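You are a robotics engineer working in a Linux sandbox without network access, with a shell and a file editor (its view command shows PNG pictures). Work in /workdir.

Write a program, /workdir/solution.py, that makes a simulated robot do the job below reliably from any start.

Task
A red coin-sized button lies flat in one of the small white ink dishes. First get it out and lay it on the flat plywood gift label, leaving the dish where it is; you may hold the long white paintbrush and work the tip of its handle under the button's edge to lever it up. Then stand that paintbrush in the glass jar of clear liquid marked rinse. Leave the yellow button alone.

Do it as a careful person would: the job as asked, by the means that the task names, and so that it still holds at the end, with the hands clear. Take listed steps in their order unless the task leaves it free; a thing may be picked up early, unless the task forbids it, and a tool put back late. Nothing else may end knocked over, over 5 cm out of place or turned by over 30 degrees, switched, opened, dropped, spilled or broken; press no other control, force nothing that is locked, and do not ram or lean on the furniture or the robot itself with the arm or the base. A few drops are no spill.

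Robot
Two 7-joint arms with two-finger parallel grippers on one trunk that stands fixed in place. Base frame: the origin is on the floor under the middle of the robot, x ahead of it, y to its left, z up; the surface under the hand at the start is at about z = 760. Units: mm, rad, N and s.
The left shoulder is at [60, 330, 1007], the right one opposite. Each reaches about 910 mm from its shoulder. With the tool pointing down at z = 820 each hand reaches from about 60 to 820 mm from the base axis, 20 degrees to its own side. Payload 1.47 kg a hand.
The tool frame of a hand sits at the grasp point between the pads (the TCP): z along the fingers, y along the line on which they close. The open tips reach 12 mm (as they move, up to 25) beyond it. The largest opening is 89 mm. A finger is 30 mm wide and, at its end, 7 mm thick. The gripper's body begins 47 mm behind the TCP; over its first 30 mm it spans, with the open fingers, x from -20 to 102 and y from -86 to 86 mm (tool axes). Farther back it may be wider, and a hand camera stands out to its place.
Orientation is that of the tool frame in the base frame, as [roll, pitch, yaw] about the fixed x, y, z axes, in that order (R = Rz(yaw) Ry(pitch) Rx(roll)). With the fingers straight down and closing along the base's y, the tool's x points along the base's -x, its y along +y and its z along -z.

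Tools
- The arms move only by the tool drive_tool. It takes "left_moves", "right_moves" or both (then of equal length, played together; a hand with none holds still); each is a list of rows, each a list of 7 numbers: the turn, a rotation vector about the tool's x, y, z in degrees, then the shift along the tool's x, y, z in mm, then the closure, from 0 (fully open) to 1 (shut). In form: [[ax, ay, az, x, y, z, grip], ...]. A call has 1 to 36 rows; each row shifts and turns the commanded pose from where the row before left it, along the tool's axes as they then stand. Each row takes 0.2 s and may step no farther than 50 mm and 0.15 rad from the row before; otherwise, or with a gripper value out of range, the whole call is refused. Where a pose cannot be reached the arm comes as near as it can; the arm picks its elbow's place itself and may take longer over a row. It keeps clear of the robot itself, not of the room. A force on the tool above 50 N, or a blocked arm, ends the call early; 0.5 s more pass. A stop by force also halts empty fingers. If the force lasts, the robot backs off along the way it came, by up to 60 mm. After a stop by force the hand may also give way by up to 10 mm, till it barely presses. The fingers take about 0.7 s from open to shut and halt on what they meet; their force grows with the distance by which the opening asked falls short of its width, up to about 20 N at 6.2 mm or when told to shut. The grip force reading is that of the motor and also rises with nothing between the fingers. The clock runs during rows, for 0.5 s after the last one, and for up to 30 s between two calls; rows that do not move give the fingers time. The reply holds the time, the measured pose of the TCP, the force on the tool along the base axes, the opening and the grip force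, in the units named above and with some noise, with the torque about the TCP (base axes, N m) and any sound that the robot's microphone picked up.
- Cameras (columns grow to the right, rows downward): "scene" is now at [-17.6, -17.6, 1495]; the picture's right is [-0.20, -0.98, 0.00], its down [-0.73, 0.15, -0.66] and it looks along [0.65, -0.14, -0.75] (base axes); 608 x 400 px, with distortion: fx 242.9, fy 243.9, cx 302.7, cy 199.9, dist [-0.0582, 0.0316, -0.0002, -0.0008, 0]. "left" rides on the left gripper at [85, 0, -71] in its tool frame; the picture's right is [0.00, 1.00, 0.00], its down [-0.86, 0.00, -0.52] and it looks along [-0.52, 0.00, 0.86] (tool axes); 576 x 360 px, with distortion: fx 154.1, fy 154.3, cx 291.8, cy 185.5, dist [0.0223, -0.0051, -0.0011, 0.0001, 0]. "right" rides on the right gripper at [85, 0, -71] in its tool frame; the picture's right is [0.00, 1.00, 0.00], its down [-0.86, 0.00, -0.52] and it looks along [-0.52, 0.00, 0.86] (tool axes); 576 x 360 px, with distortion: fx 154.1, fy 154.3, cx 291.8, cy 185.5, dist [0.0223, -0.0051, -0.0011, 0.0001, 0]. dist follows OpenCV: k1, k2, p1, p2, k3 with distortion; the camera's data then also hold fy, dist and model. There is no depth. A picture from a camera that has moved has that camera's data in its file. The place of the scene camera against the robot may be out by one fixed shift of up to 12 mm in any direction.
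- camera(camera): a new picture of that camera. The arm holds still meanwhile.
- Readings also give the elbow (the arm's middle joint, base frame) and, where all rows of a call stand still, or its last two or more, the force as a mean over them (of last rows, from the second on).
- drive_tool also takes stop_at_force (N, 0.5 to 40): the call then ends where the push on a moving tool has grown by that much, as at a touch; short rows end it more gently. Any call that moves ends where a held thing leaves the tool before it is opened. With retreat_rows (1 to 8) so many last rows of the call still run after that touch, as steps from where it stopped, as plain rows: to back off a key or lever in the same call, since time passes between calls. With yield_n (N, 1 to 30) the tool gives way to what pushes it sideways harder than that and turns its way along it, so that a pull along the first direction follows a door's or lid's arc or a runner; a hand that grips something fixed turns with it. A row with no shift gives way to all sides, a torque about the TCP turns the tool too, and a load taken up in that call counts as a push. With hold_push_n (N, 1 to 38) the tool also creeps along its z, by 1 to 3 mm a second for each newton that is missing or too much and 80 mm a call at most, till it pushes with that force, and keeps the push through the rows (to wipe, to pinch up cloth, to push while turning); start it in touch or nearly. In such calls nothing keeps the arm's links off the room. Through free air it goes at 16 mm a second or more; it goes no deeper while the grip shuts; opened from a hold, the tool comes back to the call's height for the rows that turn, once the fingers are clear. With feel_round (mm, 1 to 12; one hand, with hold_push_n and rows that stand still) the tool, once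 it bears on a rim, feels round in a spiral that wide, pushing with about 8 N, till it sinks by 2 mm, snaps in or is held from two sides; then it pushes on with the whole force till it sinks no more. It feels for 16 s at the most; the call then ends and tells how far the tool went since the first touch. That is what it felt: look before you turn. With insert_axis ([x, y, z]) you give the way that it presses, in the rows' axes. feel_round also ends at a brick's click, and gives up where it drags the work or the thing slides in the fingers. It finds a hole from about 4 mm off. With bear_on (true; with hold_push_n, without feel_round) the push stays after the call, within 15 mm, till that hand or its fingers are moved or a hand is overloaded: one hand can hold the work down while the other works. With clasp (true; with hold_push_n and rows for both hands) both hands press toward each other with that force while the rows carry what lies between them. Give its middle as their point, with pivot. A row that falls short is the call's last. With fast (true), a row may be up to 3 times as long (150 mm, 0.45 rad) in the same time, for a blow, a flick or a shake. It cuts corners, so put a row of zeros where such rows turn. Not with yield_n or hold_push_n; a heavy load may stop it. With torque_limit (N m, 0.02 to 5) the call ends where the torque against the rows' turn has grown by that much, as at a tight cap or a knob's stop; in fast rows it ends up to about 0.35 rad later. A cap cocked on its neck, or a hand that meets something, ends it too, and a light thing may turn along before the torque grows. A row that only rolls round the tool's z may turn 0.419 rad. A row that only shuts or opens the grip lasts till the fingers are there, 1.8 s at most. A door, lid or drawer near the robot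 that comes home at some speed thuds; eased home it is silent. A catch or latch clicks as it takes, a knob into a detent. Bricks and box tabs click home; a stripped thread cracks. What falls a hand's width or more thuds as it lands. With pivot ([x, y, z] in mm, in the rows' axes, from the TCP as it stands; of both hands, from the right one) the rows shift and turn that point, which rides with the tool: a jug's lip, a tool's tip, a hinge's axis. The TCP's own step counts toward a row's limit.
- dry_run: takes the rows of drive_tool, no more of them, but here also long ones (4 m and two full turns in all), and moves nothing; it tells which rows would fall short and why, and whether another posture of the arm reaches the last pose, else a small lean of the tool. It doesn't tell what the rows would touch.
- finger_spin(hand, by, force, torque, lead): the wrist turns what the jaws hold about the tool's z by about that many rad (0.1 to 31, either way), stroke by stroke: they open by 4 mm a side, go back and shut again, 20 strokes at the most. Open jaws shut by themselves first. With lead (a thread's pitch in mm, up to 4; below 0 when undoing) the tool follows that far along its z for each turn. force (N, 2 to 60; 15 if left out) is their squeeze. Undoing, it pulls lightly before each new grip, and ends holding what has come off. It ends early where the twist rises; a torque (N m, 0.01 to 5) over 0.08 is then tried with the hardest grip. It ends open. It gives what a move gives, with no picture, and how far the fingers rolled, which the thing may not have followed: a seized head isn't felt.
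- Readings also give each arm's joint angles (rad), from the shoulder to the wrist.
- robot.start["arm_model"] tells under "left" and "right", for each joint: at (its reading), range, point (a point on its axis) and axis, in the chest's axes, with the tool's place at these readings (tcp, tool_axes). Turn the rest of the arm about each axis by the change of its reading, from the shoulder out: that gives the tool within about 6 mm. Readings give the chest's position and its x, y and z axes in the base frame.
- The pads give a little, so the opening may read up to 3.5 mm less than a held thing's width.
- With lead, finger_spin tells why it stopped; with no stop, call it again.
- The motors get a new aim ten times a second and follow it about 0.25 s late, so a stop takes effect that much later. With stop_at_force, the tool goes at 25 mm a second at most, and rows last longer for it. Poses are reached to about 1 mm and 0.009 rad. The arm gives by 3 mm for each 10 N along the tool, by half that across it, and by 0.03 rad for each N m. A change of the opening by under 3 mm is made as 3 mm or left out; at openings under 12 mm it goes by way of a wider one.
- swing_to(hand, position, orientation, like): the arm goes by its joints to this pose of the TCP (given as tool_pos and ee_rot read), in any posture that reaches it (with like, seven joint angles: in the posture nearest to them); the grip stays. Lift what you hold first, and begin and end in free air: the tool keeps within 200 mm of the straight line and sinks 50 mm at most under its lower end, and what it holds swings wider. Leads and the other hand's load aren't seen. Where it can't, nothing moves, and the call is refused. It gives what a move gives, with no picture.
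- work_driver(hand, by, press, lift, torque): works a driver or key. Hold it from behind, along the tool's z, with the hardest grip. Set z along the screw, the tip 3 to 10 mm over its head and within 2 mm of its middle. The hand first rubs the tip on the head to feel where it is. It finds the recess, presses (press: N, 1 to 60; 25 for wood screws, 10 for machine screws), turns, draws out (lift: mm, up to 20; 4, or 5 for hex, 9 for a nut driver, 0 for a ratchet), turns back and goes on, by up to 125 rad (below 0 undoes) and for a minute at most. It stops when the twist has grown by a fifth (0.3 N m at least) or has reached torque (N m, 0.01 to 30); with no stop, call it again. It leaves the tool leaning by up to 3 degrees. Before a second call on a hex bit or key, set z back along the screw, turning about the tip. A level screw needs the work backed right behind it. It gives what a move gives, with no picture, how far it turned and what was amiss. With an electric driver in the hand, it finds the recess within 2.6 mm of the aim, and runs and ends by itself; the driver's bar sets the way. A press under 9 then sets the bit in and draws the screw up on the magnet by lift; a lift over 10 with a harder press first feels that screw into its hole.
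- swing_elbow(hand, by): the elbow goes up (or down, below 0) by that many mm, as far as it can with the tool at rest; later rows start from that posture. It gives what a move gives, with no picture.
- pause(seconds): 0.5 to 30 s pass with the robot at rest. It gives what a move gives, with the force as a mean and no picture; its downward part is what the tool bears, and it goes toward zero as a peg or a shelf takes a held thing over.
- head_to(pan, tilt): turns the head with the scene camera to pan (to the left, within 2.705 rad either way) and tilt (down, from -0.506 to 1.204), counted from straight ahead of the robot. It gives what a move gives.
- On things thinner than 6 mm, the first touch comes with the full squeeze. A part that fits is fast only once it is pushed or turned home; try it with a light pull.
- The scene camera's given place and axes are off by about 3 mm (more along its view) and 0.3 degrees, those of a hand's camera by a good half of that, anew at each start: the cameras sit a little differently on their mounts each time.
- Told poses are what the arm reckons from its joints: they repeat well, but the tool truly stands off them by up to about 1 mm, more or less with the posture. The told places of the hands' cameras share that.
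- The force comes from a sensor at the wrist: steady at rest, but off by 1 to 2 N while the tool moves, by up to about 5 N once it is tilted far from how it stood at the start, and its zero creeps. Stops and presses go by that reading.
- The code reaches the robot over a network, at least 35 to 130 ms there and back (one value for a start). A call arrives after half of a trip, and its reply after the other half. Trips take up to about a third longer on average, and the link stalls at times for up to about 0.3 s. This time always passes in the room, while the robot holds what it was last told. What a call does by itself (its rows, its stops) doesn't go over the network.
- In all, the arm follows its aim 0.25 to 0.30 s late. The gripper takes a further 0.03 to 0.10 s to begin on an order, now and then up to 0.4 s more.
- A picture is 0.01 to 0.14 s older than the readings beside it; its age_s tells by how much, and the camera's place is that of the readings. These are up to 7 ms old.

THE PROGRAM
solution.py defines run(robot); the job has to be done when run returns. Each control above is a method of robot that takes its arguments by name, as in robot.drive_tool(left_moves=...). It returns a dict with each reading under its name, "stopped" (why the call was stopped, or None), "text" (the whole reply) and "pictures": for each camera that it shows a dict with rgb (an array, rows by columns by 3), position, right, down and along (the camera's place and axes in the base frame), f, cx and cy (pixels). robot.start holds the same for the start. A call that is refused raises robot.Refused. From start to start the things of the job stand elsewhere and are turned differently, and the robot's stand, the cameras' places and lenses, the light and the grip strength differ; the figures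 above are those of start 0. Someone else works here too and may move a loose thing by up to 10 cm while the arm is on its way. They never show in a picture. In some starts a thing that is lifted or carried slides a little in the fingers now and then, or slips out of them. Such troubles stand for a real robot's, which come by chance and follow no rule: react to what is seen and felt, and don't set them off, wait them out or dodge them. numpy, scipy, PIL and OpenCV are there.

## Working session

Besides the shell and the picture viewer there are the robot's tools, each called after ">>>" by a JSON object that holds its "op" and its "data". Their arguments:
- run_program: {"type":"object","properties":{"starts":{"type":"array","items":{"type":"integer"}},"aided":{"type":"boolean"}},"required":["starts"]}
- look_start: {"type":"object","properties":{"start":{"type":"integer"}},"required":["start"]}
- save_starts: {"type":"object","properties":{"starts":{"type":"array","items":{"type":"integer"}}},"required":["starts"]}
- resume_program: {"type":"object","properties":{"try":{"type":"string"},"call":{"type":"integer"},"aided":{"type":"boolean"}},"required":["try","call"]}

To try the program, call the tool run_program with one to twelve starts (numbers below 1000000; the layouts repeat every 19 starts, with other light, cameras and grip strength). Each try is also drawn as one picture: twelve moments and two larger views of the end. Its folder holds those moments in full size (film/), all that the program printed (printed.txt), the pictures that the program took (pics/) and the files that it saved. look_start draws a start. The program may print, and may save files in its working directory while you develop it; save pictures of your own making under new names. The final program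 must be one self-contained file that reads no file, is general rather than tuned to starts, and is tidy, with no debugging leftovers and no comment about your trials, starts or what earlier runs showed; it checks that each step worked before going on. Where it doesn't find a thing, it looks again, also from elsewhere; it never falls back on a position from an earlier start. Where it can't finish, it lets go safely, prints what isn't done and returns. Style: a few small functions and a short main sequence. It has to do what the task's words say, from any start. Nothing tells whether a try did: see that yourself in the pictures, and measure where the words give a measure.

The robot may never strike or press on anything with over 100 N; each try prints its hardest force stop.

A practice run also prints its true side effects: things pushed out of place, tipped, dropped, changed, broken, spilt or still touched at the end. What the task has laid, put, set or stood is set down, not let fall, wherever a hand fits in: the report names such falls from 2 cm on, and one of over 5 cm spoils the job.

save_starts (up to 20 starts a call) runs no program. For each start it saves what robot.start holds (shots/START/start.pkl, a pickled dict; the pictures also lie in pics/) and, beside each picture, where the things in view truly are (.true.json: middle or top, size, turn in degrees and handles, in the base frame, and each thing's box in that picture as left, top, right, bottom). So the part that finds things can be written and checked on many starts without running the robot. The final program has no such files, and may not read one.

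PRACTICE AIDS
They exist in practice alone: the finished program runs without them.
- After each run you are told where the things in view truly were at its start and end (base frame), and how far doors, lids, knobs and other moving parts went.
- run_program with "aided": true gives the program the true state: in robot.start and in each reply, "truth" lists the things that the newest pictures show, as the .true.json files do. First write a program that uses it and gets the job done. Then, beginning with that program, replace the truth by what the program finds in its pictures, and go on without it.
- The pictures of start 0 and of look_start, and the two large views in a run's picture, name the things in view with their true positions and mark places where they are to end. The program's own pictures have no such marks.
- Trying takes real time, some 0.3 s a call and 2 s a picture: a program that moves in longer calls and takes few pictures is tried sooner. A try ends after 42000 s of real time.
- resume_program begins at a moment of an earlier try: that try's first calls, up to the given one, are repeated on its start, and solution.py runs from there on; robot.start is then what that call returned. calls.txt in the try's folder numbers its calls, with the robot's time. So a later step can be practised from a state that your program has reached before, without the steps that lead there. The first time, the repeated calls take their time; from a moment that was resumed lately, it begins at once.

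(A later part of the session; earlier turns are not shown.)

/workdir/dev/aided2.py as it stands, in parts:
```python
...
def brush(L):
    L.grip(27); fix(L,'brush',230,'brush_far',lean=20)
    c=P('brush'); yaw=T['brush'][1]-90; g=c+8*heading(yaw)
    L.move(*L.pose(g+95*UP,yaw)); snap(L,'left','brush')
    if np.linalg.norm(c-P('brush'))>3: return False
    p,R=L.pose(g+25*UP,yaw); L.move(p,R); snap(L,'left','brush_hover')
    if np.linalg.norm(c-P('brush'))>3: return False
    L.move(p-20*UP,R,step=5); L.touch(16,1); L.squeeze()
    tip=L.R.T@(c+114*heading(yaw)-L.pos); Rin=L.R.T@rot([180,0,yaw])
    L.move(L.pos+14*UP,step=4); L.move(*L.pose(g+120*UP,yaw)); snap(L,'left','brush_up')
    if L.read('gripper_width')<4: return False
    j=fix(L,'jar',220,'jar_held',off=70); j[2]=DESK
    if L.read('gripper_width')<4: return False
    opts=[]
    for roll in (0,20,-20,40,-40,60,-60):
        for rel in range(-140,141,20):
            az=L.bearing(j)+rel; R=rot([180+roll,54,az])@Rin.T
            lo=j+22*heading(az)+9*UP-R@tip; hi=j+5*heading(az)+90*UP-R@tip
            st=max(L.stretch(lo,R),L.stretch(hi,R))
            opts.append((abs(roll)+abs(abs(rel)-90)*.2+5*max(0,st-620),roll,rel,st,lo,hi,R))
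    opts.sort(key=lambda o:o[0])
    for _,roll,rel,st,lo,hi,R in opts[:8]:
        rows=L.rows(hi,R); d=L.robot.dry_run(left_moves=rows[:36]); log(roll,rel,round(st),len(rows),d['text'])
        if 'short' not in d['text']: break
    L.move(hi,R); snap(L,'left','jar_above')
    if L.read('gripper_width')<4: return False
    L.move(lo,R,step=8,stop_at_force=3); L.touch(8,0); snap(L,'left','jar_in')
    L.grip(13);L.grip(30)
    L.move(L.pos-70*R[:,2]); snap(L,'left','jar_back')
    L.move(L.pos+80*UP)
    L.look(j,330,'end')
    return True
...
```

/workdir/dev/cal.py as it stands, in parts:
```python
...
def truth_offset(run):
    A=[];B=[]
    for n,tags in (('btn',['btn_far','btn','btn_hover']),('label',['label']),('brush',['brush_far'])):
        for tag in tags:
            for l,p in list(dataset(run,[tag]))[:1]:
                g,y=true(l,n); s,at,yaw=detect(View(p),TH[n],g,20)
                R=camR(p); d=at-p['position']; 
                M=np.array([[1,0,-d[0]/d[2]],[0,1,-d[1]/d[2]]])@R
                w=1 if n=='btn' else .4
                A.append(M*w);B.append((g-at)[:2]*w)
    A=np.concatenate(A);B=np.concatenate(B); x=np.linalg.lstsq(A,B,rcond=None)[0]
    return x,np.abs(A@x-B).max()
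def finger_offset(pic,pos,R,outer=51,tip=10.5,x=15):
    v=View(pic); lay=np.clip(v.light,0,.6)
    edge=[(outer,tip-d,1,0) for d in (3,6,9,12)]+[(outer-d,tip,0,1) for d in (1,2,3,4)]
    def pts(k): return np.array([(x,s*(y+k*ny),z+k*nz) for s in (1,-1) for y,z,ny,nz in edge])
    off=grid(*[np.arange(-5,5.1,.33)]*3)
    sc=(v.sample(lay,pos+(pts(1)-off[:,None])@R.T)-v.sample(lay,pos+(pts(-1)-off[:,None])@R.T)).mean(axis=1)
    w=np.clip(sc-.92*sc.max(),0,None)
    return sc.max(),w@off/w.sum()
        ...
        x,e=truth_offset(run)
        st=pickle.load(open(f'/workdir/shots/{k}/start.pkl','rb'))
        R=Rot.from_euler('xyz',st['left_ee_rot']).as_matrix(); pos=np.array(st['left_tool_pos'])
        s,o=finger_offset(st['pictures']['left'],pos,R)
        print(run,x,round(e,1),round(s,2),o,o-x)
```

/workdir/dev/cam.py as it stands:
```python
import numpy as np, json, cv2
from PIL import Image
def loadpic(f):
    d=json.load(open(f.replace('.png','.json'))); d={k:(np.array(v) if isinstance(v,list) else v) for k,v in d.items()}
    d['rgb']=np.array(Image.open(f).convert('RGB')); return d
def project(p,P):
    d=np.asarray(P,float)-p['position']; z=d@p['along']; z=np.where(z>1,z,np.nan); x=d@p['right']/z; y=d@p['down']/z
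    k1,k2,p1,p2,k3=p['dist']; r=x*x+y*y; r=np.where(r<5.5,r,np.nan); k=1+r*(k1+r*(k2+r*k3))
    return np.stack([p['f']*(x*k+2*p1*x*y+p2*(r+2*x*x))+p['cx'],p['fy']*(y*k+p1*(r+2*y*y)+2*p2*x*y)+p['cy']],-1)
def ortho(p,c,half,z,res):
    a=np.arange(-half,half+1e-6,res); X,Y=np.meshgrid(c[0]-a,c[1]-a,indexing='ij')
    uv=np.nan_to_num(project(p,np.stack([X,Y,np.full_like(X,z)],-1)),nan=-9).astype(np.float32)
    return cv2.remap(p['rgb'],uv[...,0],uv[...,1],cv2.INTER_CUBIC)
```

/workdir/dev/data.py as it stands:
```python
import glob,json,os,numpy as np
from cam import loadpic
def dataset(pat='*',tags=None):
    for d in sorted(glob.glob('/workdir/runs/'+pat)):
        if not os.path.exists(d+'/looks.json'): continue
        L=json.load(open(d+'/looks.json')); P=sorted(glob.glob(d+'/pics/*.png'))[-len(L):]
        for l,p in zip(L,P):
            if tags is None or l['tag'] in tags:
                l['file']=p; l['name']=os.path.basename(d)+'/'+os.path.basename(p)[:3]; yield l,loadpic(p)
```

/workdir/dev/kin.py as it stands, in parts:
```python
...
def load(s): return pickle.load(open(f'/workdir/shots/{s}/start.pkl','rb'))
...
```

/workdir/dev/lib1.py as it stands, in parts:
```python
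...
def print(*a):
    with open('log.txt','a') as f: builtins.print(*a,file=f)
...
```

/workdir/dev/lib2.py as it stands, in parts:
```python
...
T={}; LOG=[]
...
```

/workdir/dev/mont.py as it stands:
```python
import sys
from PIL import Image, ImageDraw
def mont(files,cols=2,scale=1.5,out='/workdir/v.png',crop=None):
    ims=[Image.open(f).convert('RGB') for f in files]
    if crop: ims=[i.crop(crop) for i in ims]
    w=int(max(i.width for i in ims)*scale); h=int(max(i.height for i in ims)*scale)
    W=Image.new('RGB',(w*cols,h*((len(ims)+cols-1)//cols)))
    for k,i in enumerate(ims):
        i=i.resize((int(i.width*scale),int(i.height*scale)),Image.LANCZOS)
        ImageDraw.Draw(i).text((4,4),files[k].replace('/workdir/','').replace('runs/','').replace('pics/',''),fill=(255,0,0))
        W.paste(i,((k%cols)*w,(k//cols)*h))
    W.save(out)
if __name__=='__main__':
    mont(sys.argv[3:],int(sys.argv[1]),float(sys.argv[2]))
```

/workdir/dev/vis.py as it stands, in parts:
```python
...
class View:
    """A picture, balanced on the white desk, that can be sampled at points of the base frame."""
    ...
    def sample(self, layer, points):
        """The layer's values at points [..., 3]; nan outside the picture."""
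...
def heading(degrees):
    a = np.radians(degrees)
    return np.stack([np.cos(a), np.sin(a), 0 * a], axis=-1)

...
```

View /workdir/v.png

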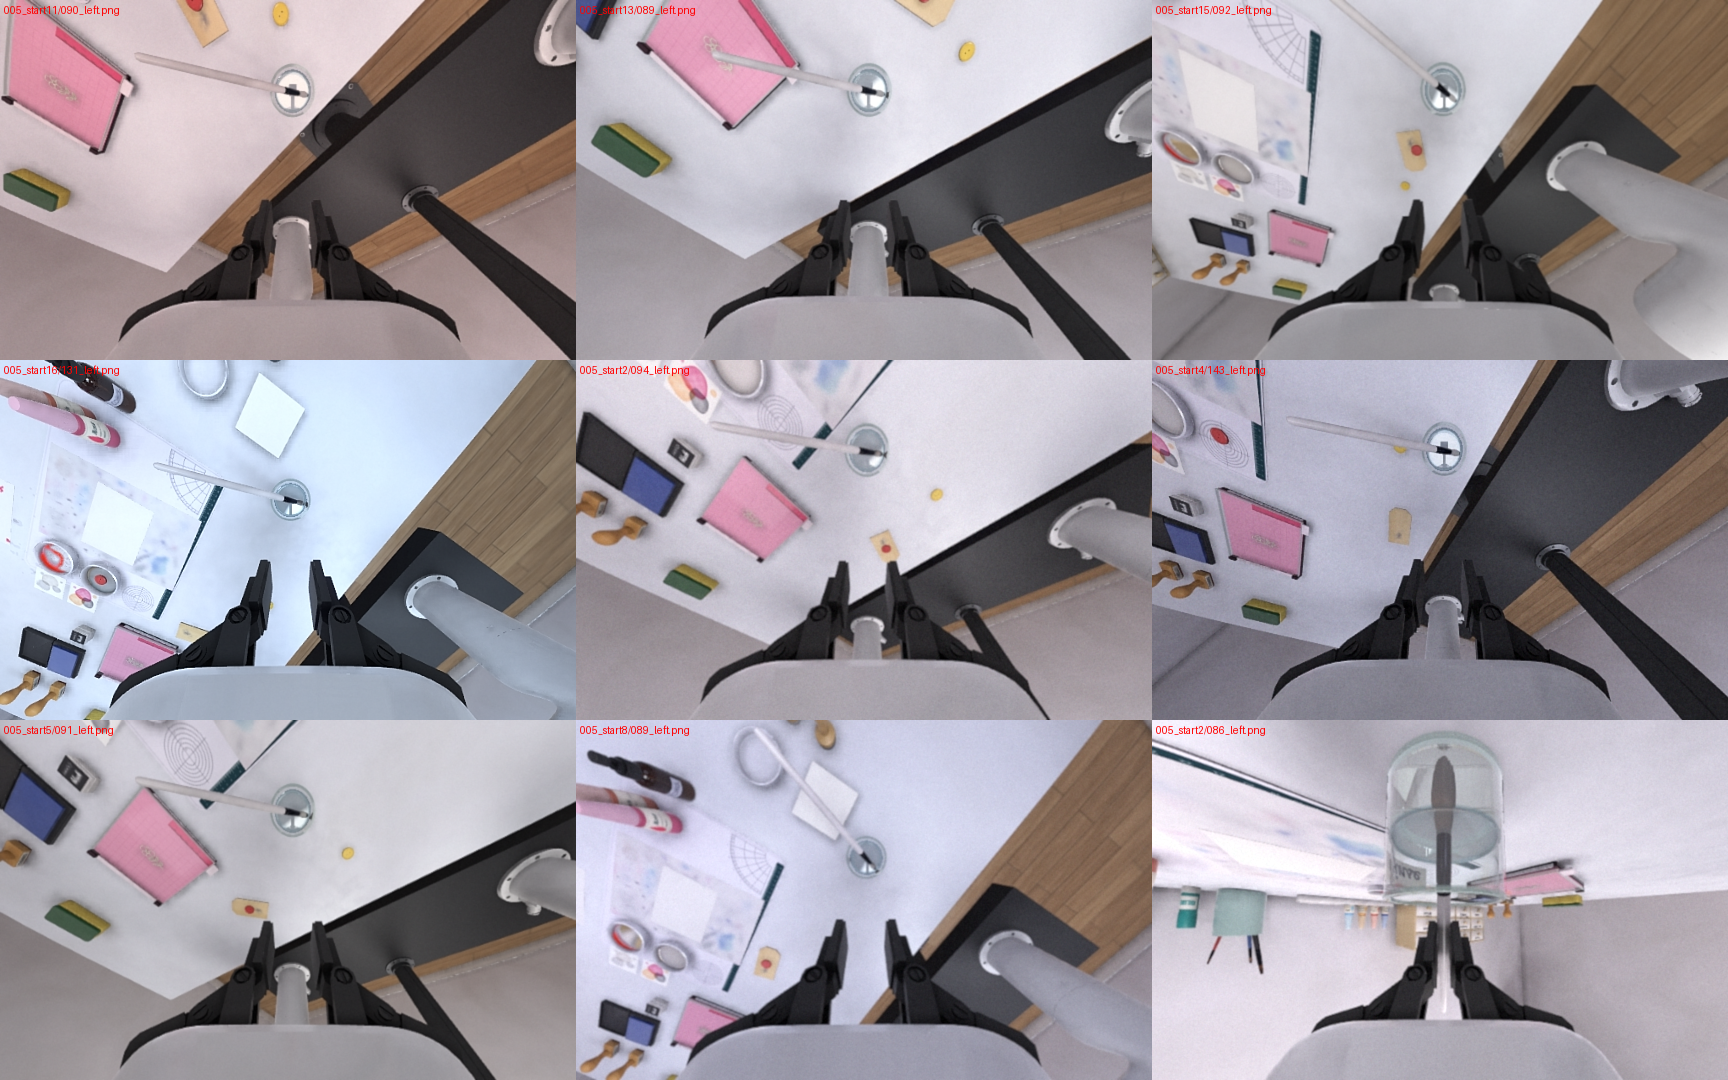

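```bash
cd /workdir/dev && python3 - <<'EOF'
from cal import *
im=np.full((500,1000,3),255,np.uint8)
for x in range(25,126,5): cv2.line(im,((x-25)*10,0),((x-25)*10,500),(220,220,220)); cv2.putText(im,str(x),((x-25)*10,495),0,.4,(0,0,0))
for d in sorted(glob.glob('/workdir/runs/005*')):
    run=os.path.basename(d); k=run.split('start')[1]
    st=pickle.load(open(f'/workdir/shots/{k}/start.pkl','rb'))
    o=finger_offset(st['pictures']['left'],np.array(st['left_tool_pos']),Rot.from_euler('xyz',st['left_ee_rot']).as_matrix(),51,8.8,16)[1]
    for l,p in dataset(run,['brush_up','jar_above']):
        R=np.array(l['R']); pos=np.array(l['pos']); p['position']=p['position']+R@o
        c,yaw,tilt=l['truth']['brush']; ct=R.T@(np.array(c)-pos)
        if l['tag']=='brush_up':
            a=R.T@(heading(yaw-90)*np.sin(np.radians(tilt))-UP*np.cos(np.radians(tilt)))
            print(run,ct,np.degrees(np.arcsin(a[2])).round(1),tilt,np.degrees(np.arccos(-R[2,2])).round(1)); ct0=ct
        v=View(p); s=np.arange(25,125,.5); pts=pos+(ct0+s[:,None]*a)@R.T
        col=tuple(int(x) for x in np.random.randint(0,200,3))
        for lay,y0,k2 in ((v.light,240,200),(v.brown,440,500)):
            y=v.sample(lay,pts); ok=~np.isnan(y)
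            cv2.polylines(im,[np.c_[(s[ok]-25)*10,y0-k2*y[ok]].astype(np.int32)],False,col)
cv2.imwrite('/workdir/v.png',im)
EOF
```

```text
005_start11 [-9.1  0.3 22.2] 4.5 87 1.6
005_start13 [-8.3  0.  19.2] 0.8 89 0.2
005_start15 [-8.3 -0.1 22.5] 13.4 86 9.7
005_start16 [-6.5 -0.1 21.9] 13.3 86 9.7
005_start2 [-8.7 -0.5 20. ] 2.6 88 0.8
005_start4 [-7.3 -0.2 21.1] 1.1 89 0.1
005_start5 [-9.   0.5 23.4] 0.9 89 0.1
005_start8 [-8.8 -0.  21.3] 8.8 86 5.0
```

View /workdir/v.png

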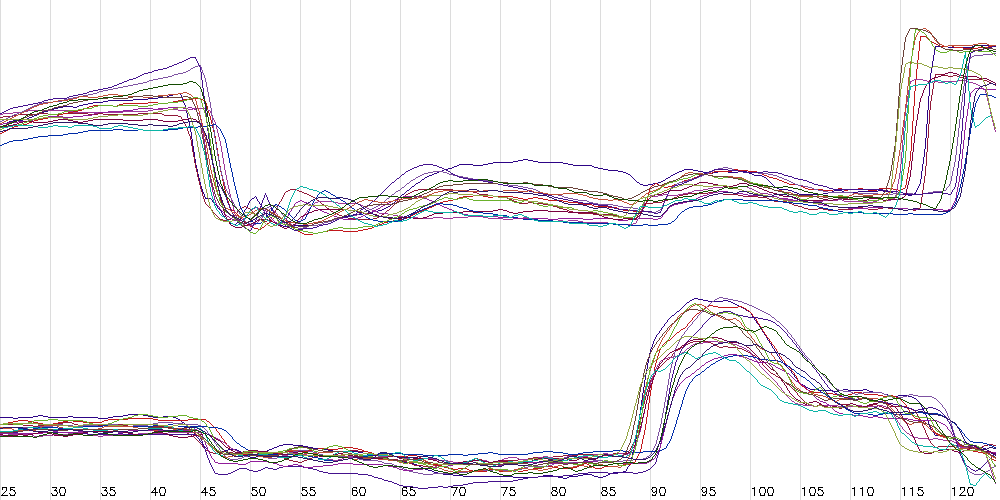

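```bash
cd /workdir/dev && cat > final.py <<'EOF'
"""Lay the red button on the plywood label, then stand the white brush in the rinse jar.

The left hand does the job and finds things with its own camera. Lengths are in mm, angles in degrees.
"""
from collections import namedtuple

import cv2
import numpy as np
from scipy.ndimage import map_coordinates
from scipy.spatial.transform import Rotation

DESK = 760.0
UP = np.array([0.0, 0.0, 1.0])
HOVER = DESK + 100      # height of the fingertips for close looks and for carrying
CLEAR = DESK + 255      # height of the fingertips for wide looks, above everything
STATIONS = [(540, 15), (330, 110), (420, -200), (470, 270), (650, -130), (660, 190)]
TIP = 25.0              # how far the nearly shut fingertips reach beyond the TCP
FULL_OPENING = 89.0
STRETCH = (190, 644)    # the span from shoulder to wrist that the elbow allows
ATTEMPTS = 8


class Setback(Exception):
    """A step did not work."""


def require(condition, complaint):
    if not condition:
        raise Setback(complaint)


# ---------------------------------------------------------------- geometry

def rotation(roll, pitch, yaw):
    return Rotation.from_euler("xyz", [roll, pitch, yaw], degrees=True).as_matrix()


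def wrap(angle):
    return (angle + 180) % 360 - 180


def heading(angle):
    a = np.radians(angle)
    return np.stack([np.cos(a), np.sin(a), 0 * a], axis=-1)


def at_height(point, z):
    return np.array([point[0], point[1], z], float)


def apart(a, b):
    return np.hypot(a[0] - b[0], a[1] - b[1])


def ring(radius, count=12):
    return radius * heading(np.arange(count) * 360 / count)


def grid(*ranges):
    return np.stack(np.meshgrid(*ranges, indexing="ij"), axis=-1).reshape(-1, len(ranges))


def placed(at, axis, shape):
    """A flat shape's points (along, across), laid out at each of many poses: [pose, point, 3]."""
    return at[:, None] + np.asarray(shape, float) @ np.stack([axis, np.cross(UP, axis)], axis=1)


# ---------------------------------------------------------------- seeing

class View:
    """A picture, balanced on the white desk, whose layers can be read at points of the base frame."""

    def __init__(self, picture, shift=0):
        self.camera, self.origin = picture, np.array(picture["position"]) + shift
        rgb = picture["rgb"].astype(np.float32)
        pixels = rgb[:len(rgb) // 2].reshape(-1, 3)
        level = pixels.sum(axis=1)
        white = np.median(pixels[level >= np.percentile(level, 60)], axis=0)
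        r, g, b = cv2.split(cv2.GaussianBlur(rgb, (0, 0), 0.6) / white)
        self.layers = {
            "light": g,
            "dark": np.clip(0.6 - g, 0, None),
            "red": (r - g - abs(g - b)) / (r + 0.1),
            "tan": np.clip(1 - np.hypot(g / (r + 0.01) - 0.87, b / (r + 0.01) - 0.68) / 0.25, 0, 1),
            "brown": r - b,
            "glass": np.clip(g - r, -0.04, 0.12),
        }

    def read(self, layer, points):
        """The layer's values at points [..., 3]; nan outside the picture."""
        c = self.camera
        x, y, z = ((points - self.origin).reshape(-1, 3) @ np.c_[c["right"], c["down"], c["along"]]).T
        z = np.where(z > 0.4 * np.hypot(x, y), z, np.nan)
        x, y = x / z, y / z
        k1, k2, p1, p2, k3 = c["dist"]
        rr = x * x + y * y
        k = 1 + rr * (k1 + rr * (k2 + rr * k3))
        u = c["cx"] + c["f"] * (x * k + 2 * p1 * x * y + p2 * (rr + 2 * x * x))
        v = c["cy"] + c["fy"] * (y * k + 2 * p2 * x * y + p1 * (rr + 2 * y * y))
        values = map_coordinates(self.layers[layer], np.nan_to_num([v, u], nan=-9), order=1, cval=np.nan)
        return values.reshape(points.shape[:-1])


def rank(values, share):
    """A quantile over the points of each pose; unseen points count as 0."""
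    return np.sort(np.nan_to_num(values), axis=1)[:, round(share * (values.shape[1] - 1))]


def peak(poses, scores, share):
    """The middle of the poses that reach this share of the best score."""
    weights = np.clip(scores - share * scores.max(), 0, None) + 1e-12
    return weights @ poses / weights.sum()


def button_score(view, at, axis):
    """A red disc with no red around it."""
    inside, outside = (view.read("red", at[:, None] + ring(r)) for r in (8.5, 15.5))
    return (rank(inside, 0.1) - rank(outside, 0.9)) / 0.4


def label_score(view, at, axis):
    """A rectangle of plywood with no plywood around it."""
    edge = np.r_[grid([-0.7, -0.35, 0, 0.35, 0.7], [-1, 1]), grid([-1, 1], [-0.3, 0.3])]
    inside, outside = (view.read("tan", placed(at, axis, edge * size)) for size in ((39, 19), (52, 32)))
    return rank(inside, 0.15) - rank(outside, 0.95)


def jar_score(view, at, axis):
    """A greenish rim above a greenish disc of liquid."""
    rim, beyond = (view.read("glass", at[:, None] + ring(r, 24) + 65 * UP) for r in (31.3, 37))
    liquid, around = (view.read("glass", at[:, None] + ring(r) + 25 * UP) for r in (26, 52))
    return np.minimum(rank(rim - beyond, 0.4) / 0.02, (rank(liquid, 0.2) - rank(around, 0.7)) / 0.03)


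def brush_score(view, at, axis):
    """A white handle, a black ferrule with its middle at the pose, and brown bristles, along axis."""
    def along(layer, places, side=0):
        return view.read(layer, placed(at, axis, [(x, side) for x in places]))
    head = (-17, -8, 0, 8, 17, 27, 35)
    handle = rank(along("light", (-24, -35, -50, -70)), 0)
    sides = np.minimum(rank(along("light", head, 9), 0.6), rank(along("light", head, -9), 0.6))
    contrast = np.minimum(handle, sides) - rank(along("light", head), 1)
    bristles = along("brown", (25, 29, 33)).mean(axis=1) - along("brown", (-12, 0, 12)).mean(axis=1)
    return np.minimum(contrast, 3 * np.nan_to_num(bristles)) / 0.4


# Each thing is sought at its height, on a grid of steps and yaws, where its layer exceeds the cue.
Thing = namedtuple("Thing", "name score height step yaws layer cue")
BUTTON = Thing("red button", button_score, DESK + 9, 3, [0], "red", 0.1)
LABEL = Thing("plywood label", label_score, DESK + 3, 6, range(0, 180, 12), "brown", 0.1)
JAR = Thing("rinse jar", jar_score, DESK, 3, [0], "light", 0)
BRUSH = Thing("white brush", brush_score, DESK + 8, 2.5, range(0, 360, 6), "dark", 0.1)
Sighting = namedtuple("Sighting", "at yaw score")


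def detect(view, thing, centre, span):
    """The best match for a thing on the desk within span of centre."""
    def scores(poses):
        return thing.score(view, np.c_[poses[:, :2], np.full(len(poses), thing.height)], heading(poses[:, 2]))
    steps = np.arange(-span, span + 1, thing.step)
    spots = grid(centre[0] + steps, centre[1] + steps, [thing.height])
    spots = spots[(spots[:, 0] > 200) & (spots[:, 0] < 880) & (view.read(thing.layer, spots) > thing.cue)]
    if not len(spots):
        return Sighting(centre, 0, 0)
    layers = [np.c_[spots[:, :2], np.full(len(spots), yaw)] for yaw in thing.yaws]
    best = np.concatenate(layers)[np.concatenate([scores(poses) for poses in layers]).argmax()]
    fine = np.linspace(-2, 2, 17)
    poses = best + grid(fine * thing.step, fine * thing.step, fine * 3 if len(thing.yaws) > 1 else [0])
    match = scores(poses)
    x, y, yaw = peak(poses, match, 0.75)
    return Sighting(np.array([x, y, thing.height]), yaw, match.max())


def camera_error(view, position, axes):
    """How far the hand camera sits from its told place (tool axes), by the outline of the open fingertips."""
    outline = np.array([(16, 51, z, 0, 1, 0) for z in (-3, 0, 3, 6)] + [(16, y, 8.8, 0, 0, 1) for y in (47, 48, 49, 50)])
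    points, outward = np.hsplit(np.r_[outline, outline * [1, -1, 1, 1, -1, 1]], 2)
    shifts = grid(*[np.arange(-7, 7.1, 0.4)] * 3)
    inner, outer = (view.read("dark", position + (points + side * outward - shifts[:, None]) @ axes.T) for side in (-1, 1))
    return peak(shifts, (inner - outer).mean(axis=1), 0.92)


def brush_in_hand(arm):
    """The held brush's tip (tool axes) and its pitch away from the palm, by the three edges along its head."""
    view = arm.view()
    poses = grid(np.arange(-30, 30, 0.25), np.arange(-30, 40, 0.5))
    direction = heading(poses[:, 1])[:, [0, 2, 1]]

    def rise(layer, place):
        before, after = (np.array([0, 0, 21.5]) + (poses[:, :1] + place + d) * direction for d in (-1.5, 1.5))
        before, after = (view.read(layer, arm.position + point @ arm.axes.T) for point in (before, after))
        return np.clip(np.nan_to_num(after - before), 0, None)
    match = np.sqrt(rise("dark", 37) * rise("brown", 80.5)) * (0.3 + rise("light", 106))
    slide, pitch = peak(poses, match, 0.8)
    return np.array([0, 0, 21.5]) + (106 + slide) * heading(pitch)[[0, 2, 1]], pitch


# ---------------------------------------------------------------- moving

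class Arm:
    """One arm with its gripper and camera. A pose is (position of the TCP, tool axes)."""

    def __init__(self, robot, side):
        self.robot, self.side, self.reply = robot, side, robot.start
        self.sign = 1 if side == "left" else -1
        self.shoulder = np.array([60.0, 330.0 * self.sign, 1007.0])
        self.opening = FULL_OPENING
        self.taken_at = None    # the pose at which the thing in the hand was picked up
        self.seen = {}          # the latest sighting of each thing
        self.camera_error = camera_error(View(robot.start["pictures"][side]), self.position, self.axes)

    def reading(self, name):
        return self.reply[f"{self.side}_{name}"]

    @property
    def position(self):
        return np.array(self.reading("tool_pos"))

    @property
    def axes(self):
        return rotation(*np.degrees(self.reading("ee_rot")))

    def holds(self):
        return self.reading("finger_force") > 5 and self.reading("gripper_width") > 3

    def view(self):
        picture = self.robot.camera(camera=self.side)["pictures"][self.side]
        return View(picture, self.axes @ self.camera_error)

    def bearing(self, point):
        return np.degrees(np.arctan2(point[1] - self.shoulder[1], point[0] - self.shoulder[0]))

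    def stretch(self, position, axes):
        """The span from shoulder to wrist that a pose needs."""
        span = position - 247 * axes[:, 2] - self.shoulder
        along = span @ axes[:, 2]
        return np.hypot(along, np.linalg.norm(span - along * axes[:, 2]) - 76)

    def pose(self, point, turn=0, lean=0):
        """Fingertips at point, the camera turned from the far side by turn, leaning outward as near lean as reach allows."""
        for tilt in sorted(np.arange(-30, 60, 0.5), key=lambda tilt: abs(tilt - lean)):
            axes = rotation(0, -tilt, self.bearing(point)) @ rotation(180, 0, turn)
            position = point - TIP * axes[:, 2]
            if STRETCH[0] < self.stretch(position, axes) < STRETCH[1] - 1:
                return position, axes
        raise Setback("a place is out of reach")

    def rows(self, position, axes, step):
        """Rows to a pose that keep within reach and turn the wrist the way its range allows."""
        def angles(position, axes, twist):
            roll, pitch, yaw = Rotation.from_matrix(axes).as_euler("xyz", degrees=True)
            middle = self.bearing(position) + twist
            return np.array([roll % 360, pitch, middle + wrap(yaw - middle)])
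        start, goal = angles(self.position, self.axes, np.degrees(self.reading("joint angles")[6])), angles(position, axes, 0)
        count = int(max(np.linalg.norm(position - self.position) / step, abs(goal - start).sum() / 8)) + 1
        rows, here, frame = [], self.position, self.axes
        for share in np.arange(1, count + 1) / count:
            there, turned = self.position + share * (position - self.position), rotation(*(start + share * (goal - start)))
            if share < 1:
                there -= max(0, self.stretch(there, turned) - STRETCH[1]) * heading(self.bearing(there))
            turn = Rotation.from_matrix(frame.T @ turned).as_rotvec(degrees=True)
            rows.append(np.r_[turn, frame.T @ (there - here), 1 - self.opening / FULL_OPENING].tolist())
            here, frame = there, turned
        return rows

    def drive(self, rows, **options):
        self.reply = self.robot.drive_tool(**{f"{self.side}_moves": rows}, **options)
        if self.taken_at is not None and not self.holds():
            self.taken_at = None
            raise Setback("the held thing slipped out")

    def move(self, position, axes, step=30, **options):
        """Go to a pose; tells whether the way was free."""
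        rows = self.rows(position, axes, step)
        for first in range(0, len(rows), 36):
            self.drive(rows[first:first + 36], **options)
            if self.reply["stopped"]:
                return False
        return True

    def go(self, position, axes, step=30):
        require(self.move(position, axes, step) and np.linalg.norm(self.position - position) < 10, "the arm fell short")

    def shift(self, by, step=30, **options):
        return self.move(self.position + by, self.axes, step, **options)

    def touch(self, depth):
        """Sink slowly until the hand meets something; tells whether it did."""
        return not self.shift(-depth * UP, 0.6, stop_at_force=1.5)

    def grip(self, opening):
        self.opening = max(opening, 0)
        self.drive([[0, 0, 0, 0, 0, 0, 1 - self.opening / FULL_OPENING]])

    def rise(self, height):
        """Take the fingertips straight up to a height, slowly at first."""
        axes, tips = self.axes, self.position + TIP * self.axes[:, 2]
        if tips[2] < DESK + 15:
            self.shift(14 * UP, 3)
        if tips[2] < height:
            position = at_height(tips, height) - TIP * axes[:, 2]
            position -= max(0, self.stretch(position, axes) - STRETCH[1]) * heading(self.bearing(position))
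            self.move(position, axes)

    def park(self):
        self.move(np.array([220.0, 600.0 * self.sign, 1080.0]), rotation(180, 0, 0 if self.sign > 0 else 90), 40)


# ---------------------------------------------------------------- finding, picking up and setting down

def grasp_point(brush):
    """The balance point of a brush that lies on the desk."""
    return brush.at - 60 * heading(brush.yaw)


def look_pose(arm, thing, sighting):
    """The hand above a thing; for the jar beside it, so that a held brush does not hide it."""
    if thing is BRUSH:
        point = at_height(grasp_point(sighting), HOVER)
        return arm.pose(point, np.clip(wrap(sighting.yaw - arm.bearing(point)), -165, 165))
    aside = 70 if thing is JAR else 0
    return arm.pose(at_height(sighting.at, HOVER) + aside * heading(arm.bearing(sighting.at) + 90))


def candidates(arm, thing):
    """Where a thing may be: where it was last seen, then whatever resembles it from each station."""
    if thing in arm.seen:
        yield arm.seen[thing]
    for station in STATIONS:
        arm.go(*arm.pose(at_height(station, CLEAR), lean=30))
        yield detect(arm.view(), thing, station, 450)


def find(arm, thing):
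    """Hover over a thing and give its place, once a close look has found it where it was expected."""
    for guess in candidates(arm, thing):
        for _ in range(4):
            if guess.score < 0.3:
                break
            arm.go(*look_pose(arm, thing, guess))
            sighting = detect(arm.view(), thing, guess.at, 130)
            if sighting.score > 0.45 and apart(sighting.at, guess.at) < 12:
                arm.seen[thing] = sighting
                return sighting
            guess = sighting
    raise Setback(f"the {thing.name} was not found")


def pick_up(arm, position, axes, width):
    """Feel for the surface below a pose, pinch the thing of this width that lies on it, and lift it."""
    arm.go(position + 45 * UP, axes)
    arm.move(position, axes, 5, stop_at_force=4)
    arm.touch(20)
    surface = arm.position[2]
    # Small steps, just clear of the surface, so that the fingers do not drag a dish along.
    for _ in range(3):
        if arm.position[2] < surface + 0.65:
            arm.shift((surface + 0.9 - arm.position[2]) * UP)
    while arm.opening - 3.1 > width + 0.3:
        arm.grip(arm.opening - 3.1)
    arm.touch(3)
    while arm.reading("finger_force") < 12 and arm.opening > width - 5:
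        arm.grip(arm.opening - 3.1)
    if arm.holds():
        arm.taken_at = arm.position, arm.axes
    else:
        arm.grip(width + 7)
    arm.rise(HOVER)
    return arm.holds()


def let_go(arm):
    arm.taken_at = None
    arm.grip(arm.reading("gripper_width") + 2.7)


def set_down(arm, position, axes):
    """Lower the held thing from above a pose until it rests, and leave it there."""
    arm.go(position + 45 * UP, axes)
    arm.move(position + 8 * UP, axes, 5, stop_at_force=4)
    arm.touch(18)
    let_go(arm)
    arm.shift(UP)
    arm.grip(arm.opening + 3.5)
    arm.rise(HOVER)


def withdraw(arm):
    """Put back what the hand still holds, and take the hand up clear of everything."""
    if arm.taken_at is not None:
        position, axes = arm.taken_at
        arm.rise(CLEAR - 60)
        arm.go(*arm.pose(at_height(position, HOVER)))
        set_down(arm, position, axes)
    arm.rise(CLEAR)


# ---------------------------------------------------------------- the job

def button_pose(arm, point, turn, lean=0):
    """A leaning hand holds the button toward the low corners of its fingers."""
    lean = np.degrees(np.arccos(-arm.pose(point, turn, lean)[1][2, 2]))
    position, axes = arm.pose(point + min(lean, 7) * heading(arm.bearing(point)), turn, lean)
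    return position, axes, np.degrees(np.arccos(-axes[2, 2]))


def button_is_laid(arm):
    return apart(find(arm, LABEL).at, find(arm, BUTTON).at) < 13


def lay_button(arm):
    """Pinch the button by its edge, from other sides if need be, and lay it on the label."""
    for turn in (0, 90, 45, -45):
        arm.grip(31)
        position, axes, lean = button_pose(arm, at_height(find(arm, BUTTON).at, DESK + 16), turn)
        if pick_up(arm, position, axes, 24):
            position, axes, _ = button_pose(arm, find(arm, LABEL).at, turn, lean)
            set_down(arm, position, axes)
            require(button_is_laid(arm), "the button does not lie on the label")
            return
    raise Setback("the button could not be picked up")


def jar_poses(jar, tip, pitch, roll, azimuth):
    """The poses with the held brush, bristles down and slanting toward azimuth, above the jar and in it."""
    axes = rotation(180 + roll, 57, azimuth) @ rotation(0, pitch, 0)
    return [(jar + out * heading(azimuth) + up * UP - axes @ tip, axes) for out, up in ((3, 90), (20, 8))]


def jar_approach(arm, jar, tip, pitch):
    """The roll and azimuth for the brush that suit the arm best."""
    def strain(way):
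        stretches = [arm.stretch(*pose) for pose in jar_poses(jar, tip, pitch, *way)]
        return abs(way[0]) + 0.2 * abs(abs(way[1] - arm.bearing(jar)) - 90) + 5 * max(0, max(stretches) - 620)
    for way in sorted(grid(range(-60, 61, 20), arm.bearing(jar) + np.arange(-140, 141, 20)), key=strain)[:12]:
        rows = arm.rows(*jar_poses(jar, tip, pitch, *way)[0], 30)
        if "short" not in arm.robot.dry_run(**{f"{arm.side}_moves": rows[:36]})["text"]:
            return way
    raise Setback("the jar is out of reach")


def stand_brush(arm):
    """Take the brush at its balance point, lower its bristles to the jar's floor and let it lean on the rim."""
    find(arm, JAR)
    arm.grip(26.5)
    position, axes = look_pose(arm, BRUSH, find(arm, BRUSH))
    require(pick_up(arm, position - (HOVER - DESK - 16) * UP, axes, 10), "the brush could not be picked up")
    jar = find(arm, JAR).at
    roll, azimuth = jar_approach(arm, jar, *brush_in_hand(arm))
    arm.go(*jar_poses(jar, *brush_in_hand(arm), roll, azimuth)[0])
    above, inside = jar_poses(jar, *brush_in_hand(arm), roll, azimuth)
    arm.go(*above)
    arm.move(*inside, 8, stop_at_force=3)
    require(arm.position[2] < inside[0][2] + 15, "the brush did not go into the jar")
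    let_go(arm)
    arm.grip(30)
    arm.shift(-70 * arm.axes[:, 2])
    ferrule = placed((jar + 48 * UP)[None], heading(azimuth)[None], grid(range(-12, 1, 2), range(-6, 7, 2)))
    require(rank(arm.view().read("dark", ferrule), 0.95)[0] > 0.2, "the brush does not stand in the jar")


def run(robot):
    arm = Arm(robot, "left")
    Arm(robot, "right").park()
    for _ in range(ATTEMPTS):
        undone = "the button is not on the label and the brush is not in the jar"
        try:
            withdraw(arm)
            if not button_is_laid(arm):
                lay_button(arm)
            undone = "the brush is not in the jar"
            stand_brush(arm)
            break
        except (Setback, robot.Refused) as setback:
            print(f"Setback: {setback}.")
    else:
        print(f"Not done: {undone}.")
    withdraw(arm)
    arm.park()
EOF
cat > evf.py <<'EOF'
import sys,time,pickle,os,glob
from data import *
import final as F
from final import *
np.set_printoptions(precision=1,suppress=True,linewidth=220)
CAL={}
def cal(run):
    k=run.split('start')[1].split('/')[0]
    if k not in CAL:
        st=pickle.load(open(f'/workdir/shots/{k}/start.pkl','rb'))
        CAL[k]=camera_error(View(st['pictures']['left']),np.array(st['left_tool_pos']),rotation(*np.degrees(st['left_ee_rot'])))
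    return CAL[k]
class Fake:
    def __init__(s,l,p): s.position=np.array(l['pos']); s.axes=np.array(l['R']); s.v=View(p,s.axes@cal(l['name']))
    def view(s): return s.v
TH={'btn':BUTTON,'label':LABEL,'jar':JAR,'brush':BRUSH}
def true(l,n):
    p=np.array(l['truth'][n][0]); y=l['truth'][n][1]
    if n=='brush': y-=90; p=p+68.5*heading(y)
    return p,y
def ev(n,tags,wide=False):
    for tag in tags:
        out=[]; t=time.time()
        for l,p in list(dataset('005*',[tag]))[:14]:
            g,y=true(l,n); s=detect(Fake(l,p).v,TH[n],(540,15) if wide else g+[7,5,0],450 if wide else 130)
            e=np.array(s.at[:2])-g[:2]; out.append(f'{s.score:.2f}({e[0]:.1f},{e[1]:.1f})')
        print(n,tag,f'{(time.time()-t)/len(out):.1f}s',*out)
if __name__=='__main__':
    for l,p in dataset('005*',['brush_up','jar_above']):
        a=Fake(l,p); c,yaw,tilt=l['truth']['brush']; 
        tips=[a.axes.T@(np.array(c)+114*(heading(yaw-90)*np.sin(np.radians(tilt))+s*UP*np.cos(np.radians(tilt)))-a.position) for s in (1,-1)]
        tip,pitch=brush_in_hand(a); print(l['name'],l['tag'],tip,round(pitch,1),*tips)
    for l,p in dataset('005*',['jar_back']):
        a=Fake(l,p); jar=at_height(l['truth']['jar'][0],DESK); az=np.degrees(np.arctan2(a.axes[1,0],a.axes[0,0]))
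        f=placed((jar + 48 * UP)[None], heading(az)[None], grid(range(-12, 1, 2), range(-6, 7, 2)))
        print(round(rank(a.v.read('dark',f),.95)[0],2),end=' ')
    print()
    ev('btn',['btn_hover','label_done']); ev('label',['label_held']); ev('jar',['jar_held']); ev('brush',['brush'])
    for n in TH: ev(n,['wide'],True)
EOF
python3 evf.py
```

```text
005_start11/071 brush_up [106.1   0.   22.5] 0.5 [104.9  -0.1  19.2] [104.6  -0.   31.1]
005_start11/078 jar_above [106.2   0.   22.4] 0.5 [105.5  -0.2  19.5] [-42.   -1.1 -87.3]
005_start13/071 brush_up [107.5   0.   18.4] -1.6 [105.7  -0.2  16.9] [105.7  -0.2  20.9]
005_start13/077 jar_above [107.1   0.   21.9] 0.2 [105.3  -1.1  19.3] [-42.4  -1.4 -87.3]
005_start15/073 brush_up [107.1   0.   40.8] 10.2 [105.2  -0.3  33.2] [102.6   0.4  48.9]
005_start15/080 jar_above [108.1   0.   41.9] 10.7 [106.6   1.7  35. ] [-27.7  -2.8 -87.9]
005_start16/113 brush_up [108.5   0.   37.7] 8.5 [107.    0.   32.4] [104.4   0.8  48. ]
005_start16/119 jar_above [108.5   0.   37. ] 8.2 [105.7  17.7  27.6] [-28.8 -22.7 -88.3]
005_start2/075 brush_up [106.4   0.   22.8] 0.7 [105.3   0.1  17.2] [105.2   0.2  25.1]
005_start2/082 jar_above [106.9   0.   21.3] -0.1 [105.3  -0.   18.9] [-42.2   0.4 -87.9]
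005_start4/125 brush_up [108.    0.   22.2] 0.3 [106.7  -0.3  19.3] [106.7  -0.3  23.3]
005_start4/131 jar_above [107.5   0.   21.3] -0.1 [106.   -2.3  20. ] [-40.9  -1.5 -87.6]
005_start5/072 brush_up [105.9   0.   25.4] 2.1 [104.9   1.4  21.2] [105.    1.4  25.2]
005_start5/079 jar_above [105.5   0.   25. ] 1.9 [103.3  -0.4  20.4] [-44.4  -0.8 -86.1]
005_start8/071 brush_up [107.9   0.   29.1] 4.0 [105.2  -0.3  23. ] [103.8   0.1  38.8]
005_start8/077 jar_above [108.1   0.   26.7] 2.8 [106.1  -0.7  23.2] [-38.   -1.6 -88.1]
0.23 0.39 0.51 0.52 0.42 0.41 0.41 0.47 
btn btn_hover 0.0s 0.93(0.7,0.8) 1.08(0.6,-0.7) 0.99(0.0,0.5) 1.05(-0.7,0.2) 1.05(-0.6,0.5) 1.03(-0.4,0.3) 1.10(1.2,1.0) 1.10(-0.0,-0.4) 1.08(3.2,-1.6) 1.07(2.9,-1.7) 0.93(0.7,-0.2) 1.11(0.5,0.2)
btn label_done 0.0s 1.11(0.5,0.8) 1.07(0.7,-0.9) 0.91(0.1,0.4) 1.02(0.9,-0.0) 1.12(-0.1,-0.2) 1.14(1.0,0.6)
label label_held 0.0s 0.91(0.7,1.5) 0.90(1.1,-1.3) 0.93(-0.1,-0.8) 0.90(1.8,-0.1) 0.25(1.1,-1.4) 0.90(-0.2,-0.4) 0.89(2.1,0.8)
jar jar_held 0.1s 1.42(-0.9,-1.4) 1.45(-1.0,-1.3) 1.49(-1.3,-0.5) 1.41(-2.1,-1.2) 1.45(-0.9,-0.5) 1.80(-2.9,-0.8) 1.45(-1.4,-1.3) 1.40(-0.2,-1.9)
brush brush 0.1s 1.26(0.5,0.7) 1.35(-0.4,-0.6) 1.41(0.0,0.3) 1.30(-0.2,0.1) 1.41(0.8,0.6) 1.30(0.9,-0.3) 1.39(-0.2,-0.8) 1.41(1.3,-1.1)
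btn wide 0.0s 0.88(0.5,0.7) 0.88(-0.1,-1.9) 0.86(-0.4,-0.5) 0.93(-0.7,0.6) 0.98(-0.4,1.3) 0.92(0.1,0.8) 0.94(0.3,0.9) 0.83(0.8,0.9) 0.92(1.4,-1.1) 0.92(1.1,-1.7) 0.93(1.2,-1.4) 0.92(1.2,-1.7) 0.88(0.5,-0.9) 0.83(1.0,1.3)
label wide 0.1s 0.90(1.4,1.0) 0.71(1.4,-1.8) 0.85(-0.1,-0.0) 0.79(1.2,0.2) 0.00(-125.0,-184.0) 0.00(-125.0,-184.0) 0.00(-125.0,-184.0) 0.74(1.9,-0.1) 0.17(542.7,-359.9) 0.26(541.1,-356.7) 0.24(541.6,-357.0) 0.25(541.7,-357.3) 0.27(477.4,-450.8) 0.83(2.1,1.1)
jar wide 0.4s 0.24(-0.5,-1.0) 0.96(-0.0,-0.1) 0.29(4.0,11.8) 0.46(0.9,-3.5) 0.38(1.5,-3.0) 0.41(1.2,-3.0) 0.35(1.3,-3.6) 0.97(1.5,0.0) 0.34(437.0,421.3) 0.99(-0.7,1.4) 1.08(-1.0,0.8) 1.06(-1.2,0.7) 1.00(-0.4,0.3) 0.18(284.6,720.7)
brush wide 1.9s 1.17(2.7,-0.1) 1.04(1.6,-2.7) 0.98(1.7,-1.8) 1.37(1.8,-1.6) 1.40(1.9,-0.4) 1.39(2.4,-1.3) 1.38(2.5,-1.2) 0.93(2.6,-0.3) 1.22(2.7,-2.0) 1.19(2.9,-1.6) 1.23(3.4,-2.1) 1.34(3.8,-2.2) 1.11(1.8,-1.5) 0.94(3.7,-1.0)
```

```bash
cd /workdir/dev && python3 - <<'EOF'
from evf import *
from mont import mont
for h in (44,48,52,56):
    out=[]
    for l,p in dataset('005*',['jar_back']):
        a=Fake(l,p); jar=at_height(l['truth']['jar'][0],DESK); az=np.degrees(np.arctan2(a.axes[1,0],a.axes[0,0]))
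        f=placed((jar + h * UP)[None], heading(az)[None], grid(range(-14, 1, 2), range(-6, 7)))
        out.append(round(float(rank(a.v.read('dark',f),.95)[0]),2))
    print(h,out)
D=[]
for l,p in dataset('005*',['brush_up']):
    a=Fake(l,p); c,yaw,tilt=l['truth']['brush']; ax=a.axes.T@(heading(yaw-90)*np.sin(np.radians(tilt))+UP*np.cos(np.radians(tilt))); c=a.axes.T@(np.array(c)-a.position)
    n=np.array([ax[2],0,-ax[0]]); s=np.arange(30,125,.1); out=[]
    for lay,r,lo,hi in (('dark',4.5,35,60),('brown',4.5,80,97),('light',0,105,124)):
        f=lambda s:a.v.read(lay,a.position+(c+r*n+s[:,None]*ax)@a.axes.T)
        e=np.nan_to_num(f(s+1.5)-f(s-1.5))*((s>lo)&(s<hi)); out.append(round(float(peak(s,e,.7)),1))
    print(l['name'],c,round(np.degrees(np.arcsin(ax[2])),1),out, round(c[2]-c[0]/ax[0]*ax[2],1))
mont([l['file'] for l,p in dataset('005*',['label_held'])][3:6],3,1)
EOF
```

```text
44 [0.41, 0.22, 0.51, 0.51, 0.24, 0.42, 0.22, 0.4]
48 [0.34, 0.44, 0.51, 0.52, 0.45, 0.49, 0.45, 0.47]
52 [0.48, 0.48, 0.5, 0.52, 0.48, 0.53, 0.49, 0.48]
56 [0.5, 0.48, 0.5, 0.52, 0.48, 0.54, 0.48, 0.48]
005_start11/071 [-9.1  0.3 22.2] -1.5 [49.5, 89.8, 114.6] 21.9
005_start13/071 [-8.3  0.  19.2] -1.2 [50.4, 90.6, 115.4] 19.1
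005_start15/073 [-8.3 -0.1 22.5] 5.4 [50.3, 89.7, 114.3] 23.3
005_start16/113 [-6.5 -0.1 21.9] 5.3 [49.4, 89.3, 114.4] 22.5
005_start2/075 [-8.7 -0.5 20. ] -1.4 [50.2, 90.2, 113.7] 19.8
005_start4/125 [-7.3 -0.2 21.1] -0.9 [49.5, 89.8, 114.6] 21.0
005_start5/072 [-9.   0.5 23.4] -1.1 [49.2, 89.5, 113.8] 23.2
005_start8/071 [-8.8 -0.  21.3] 0.8 [51.3, 91.1, 115.6] 21.5
```

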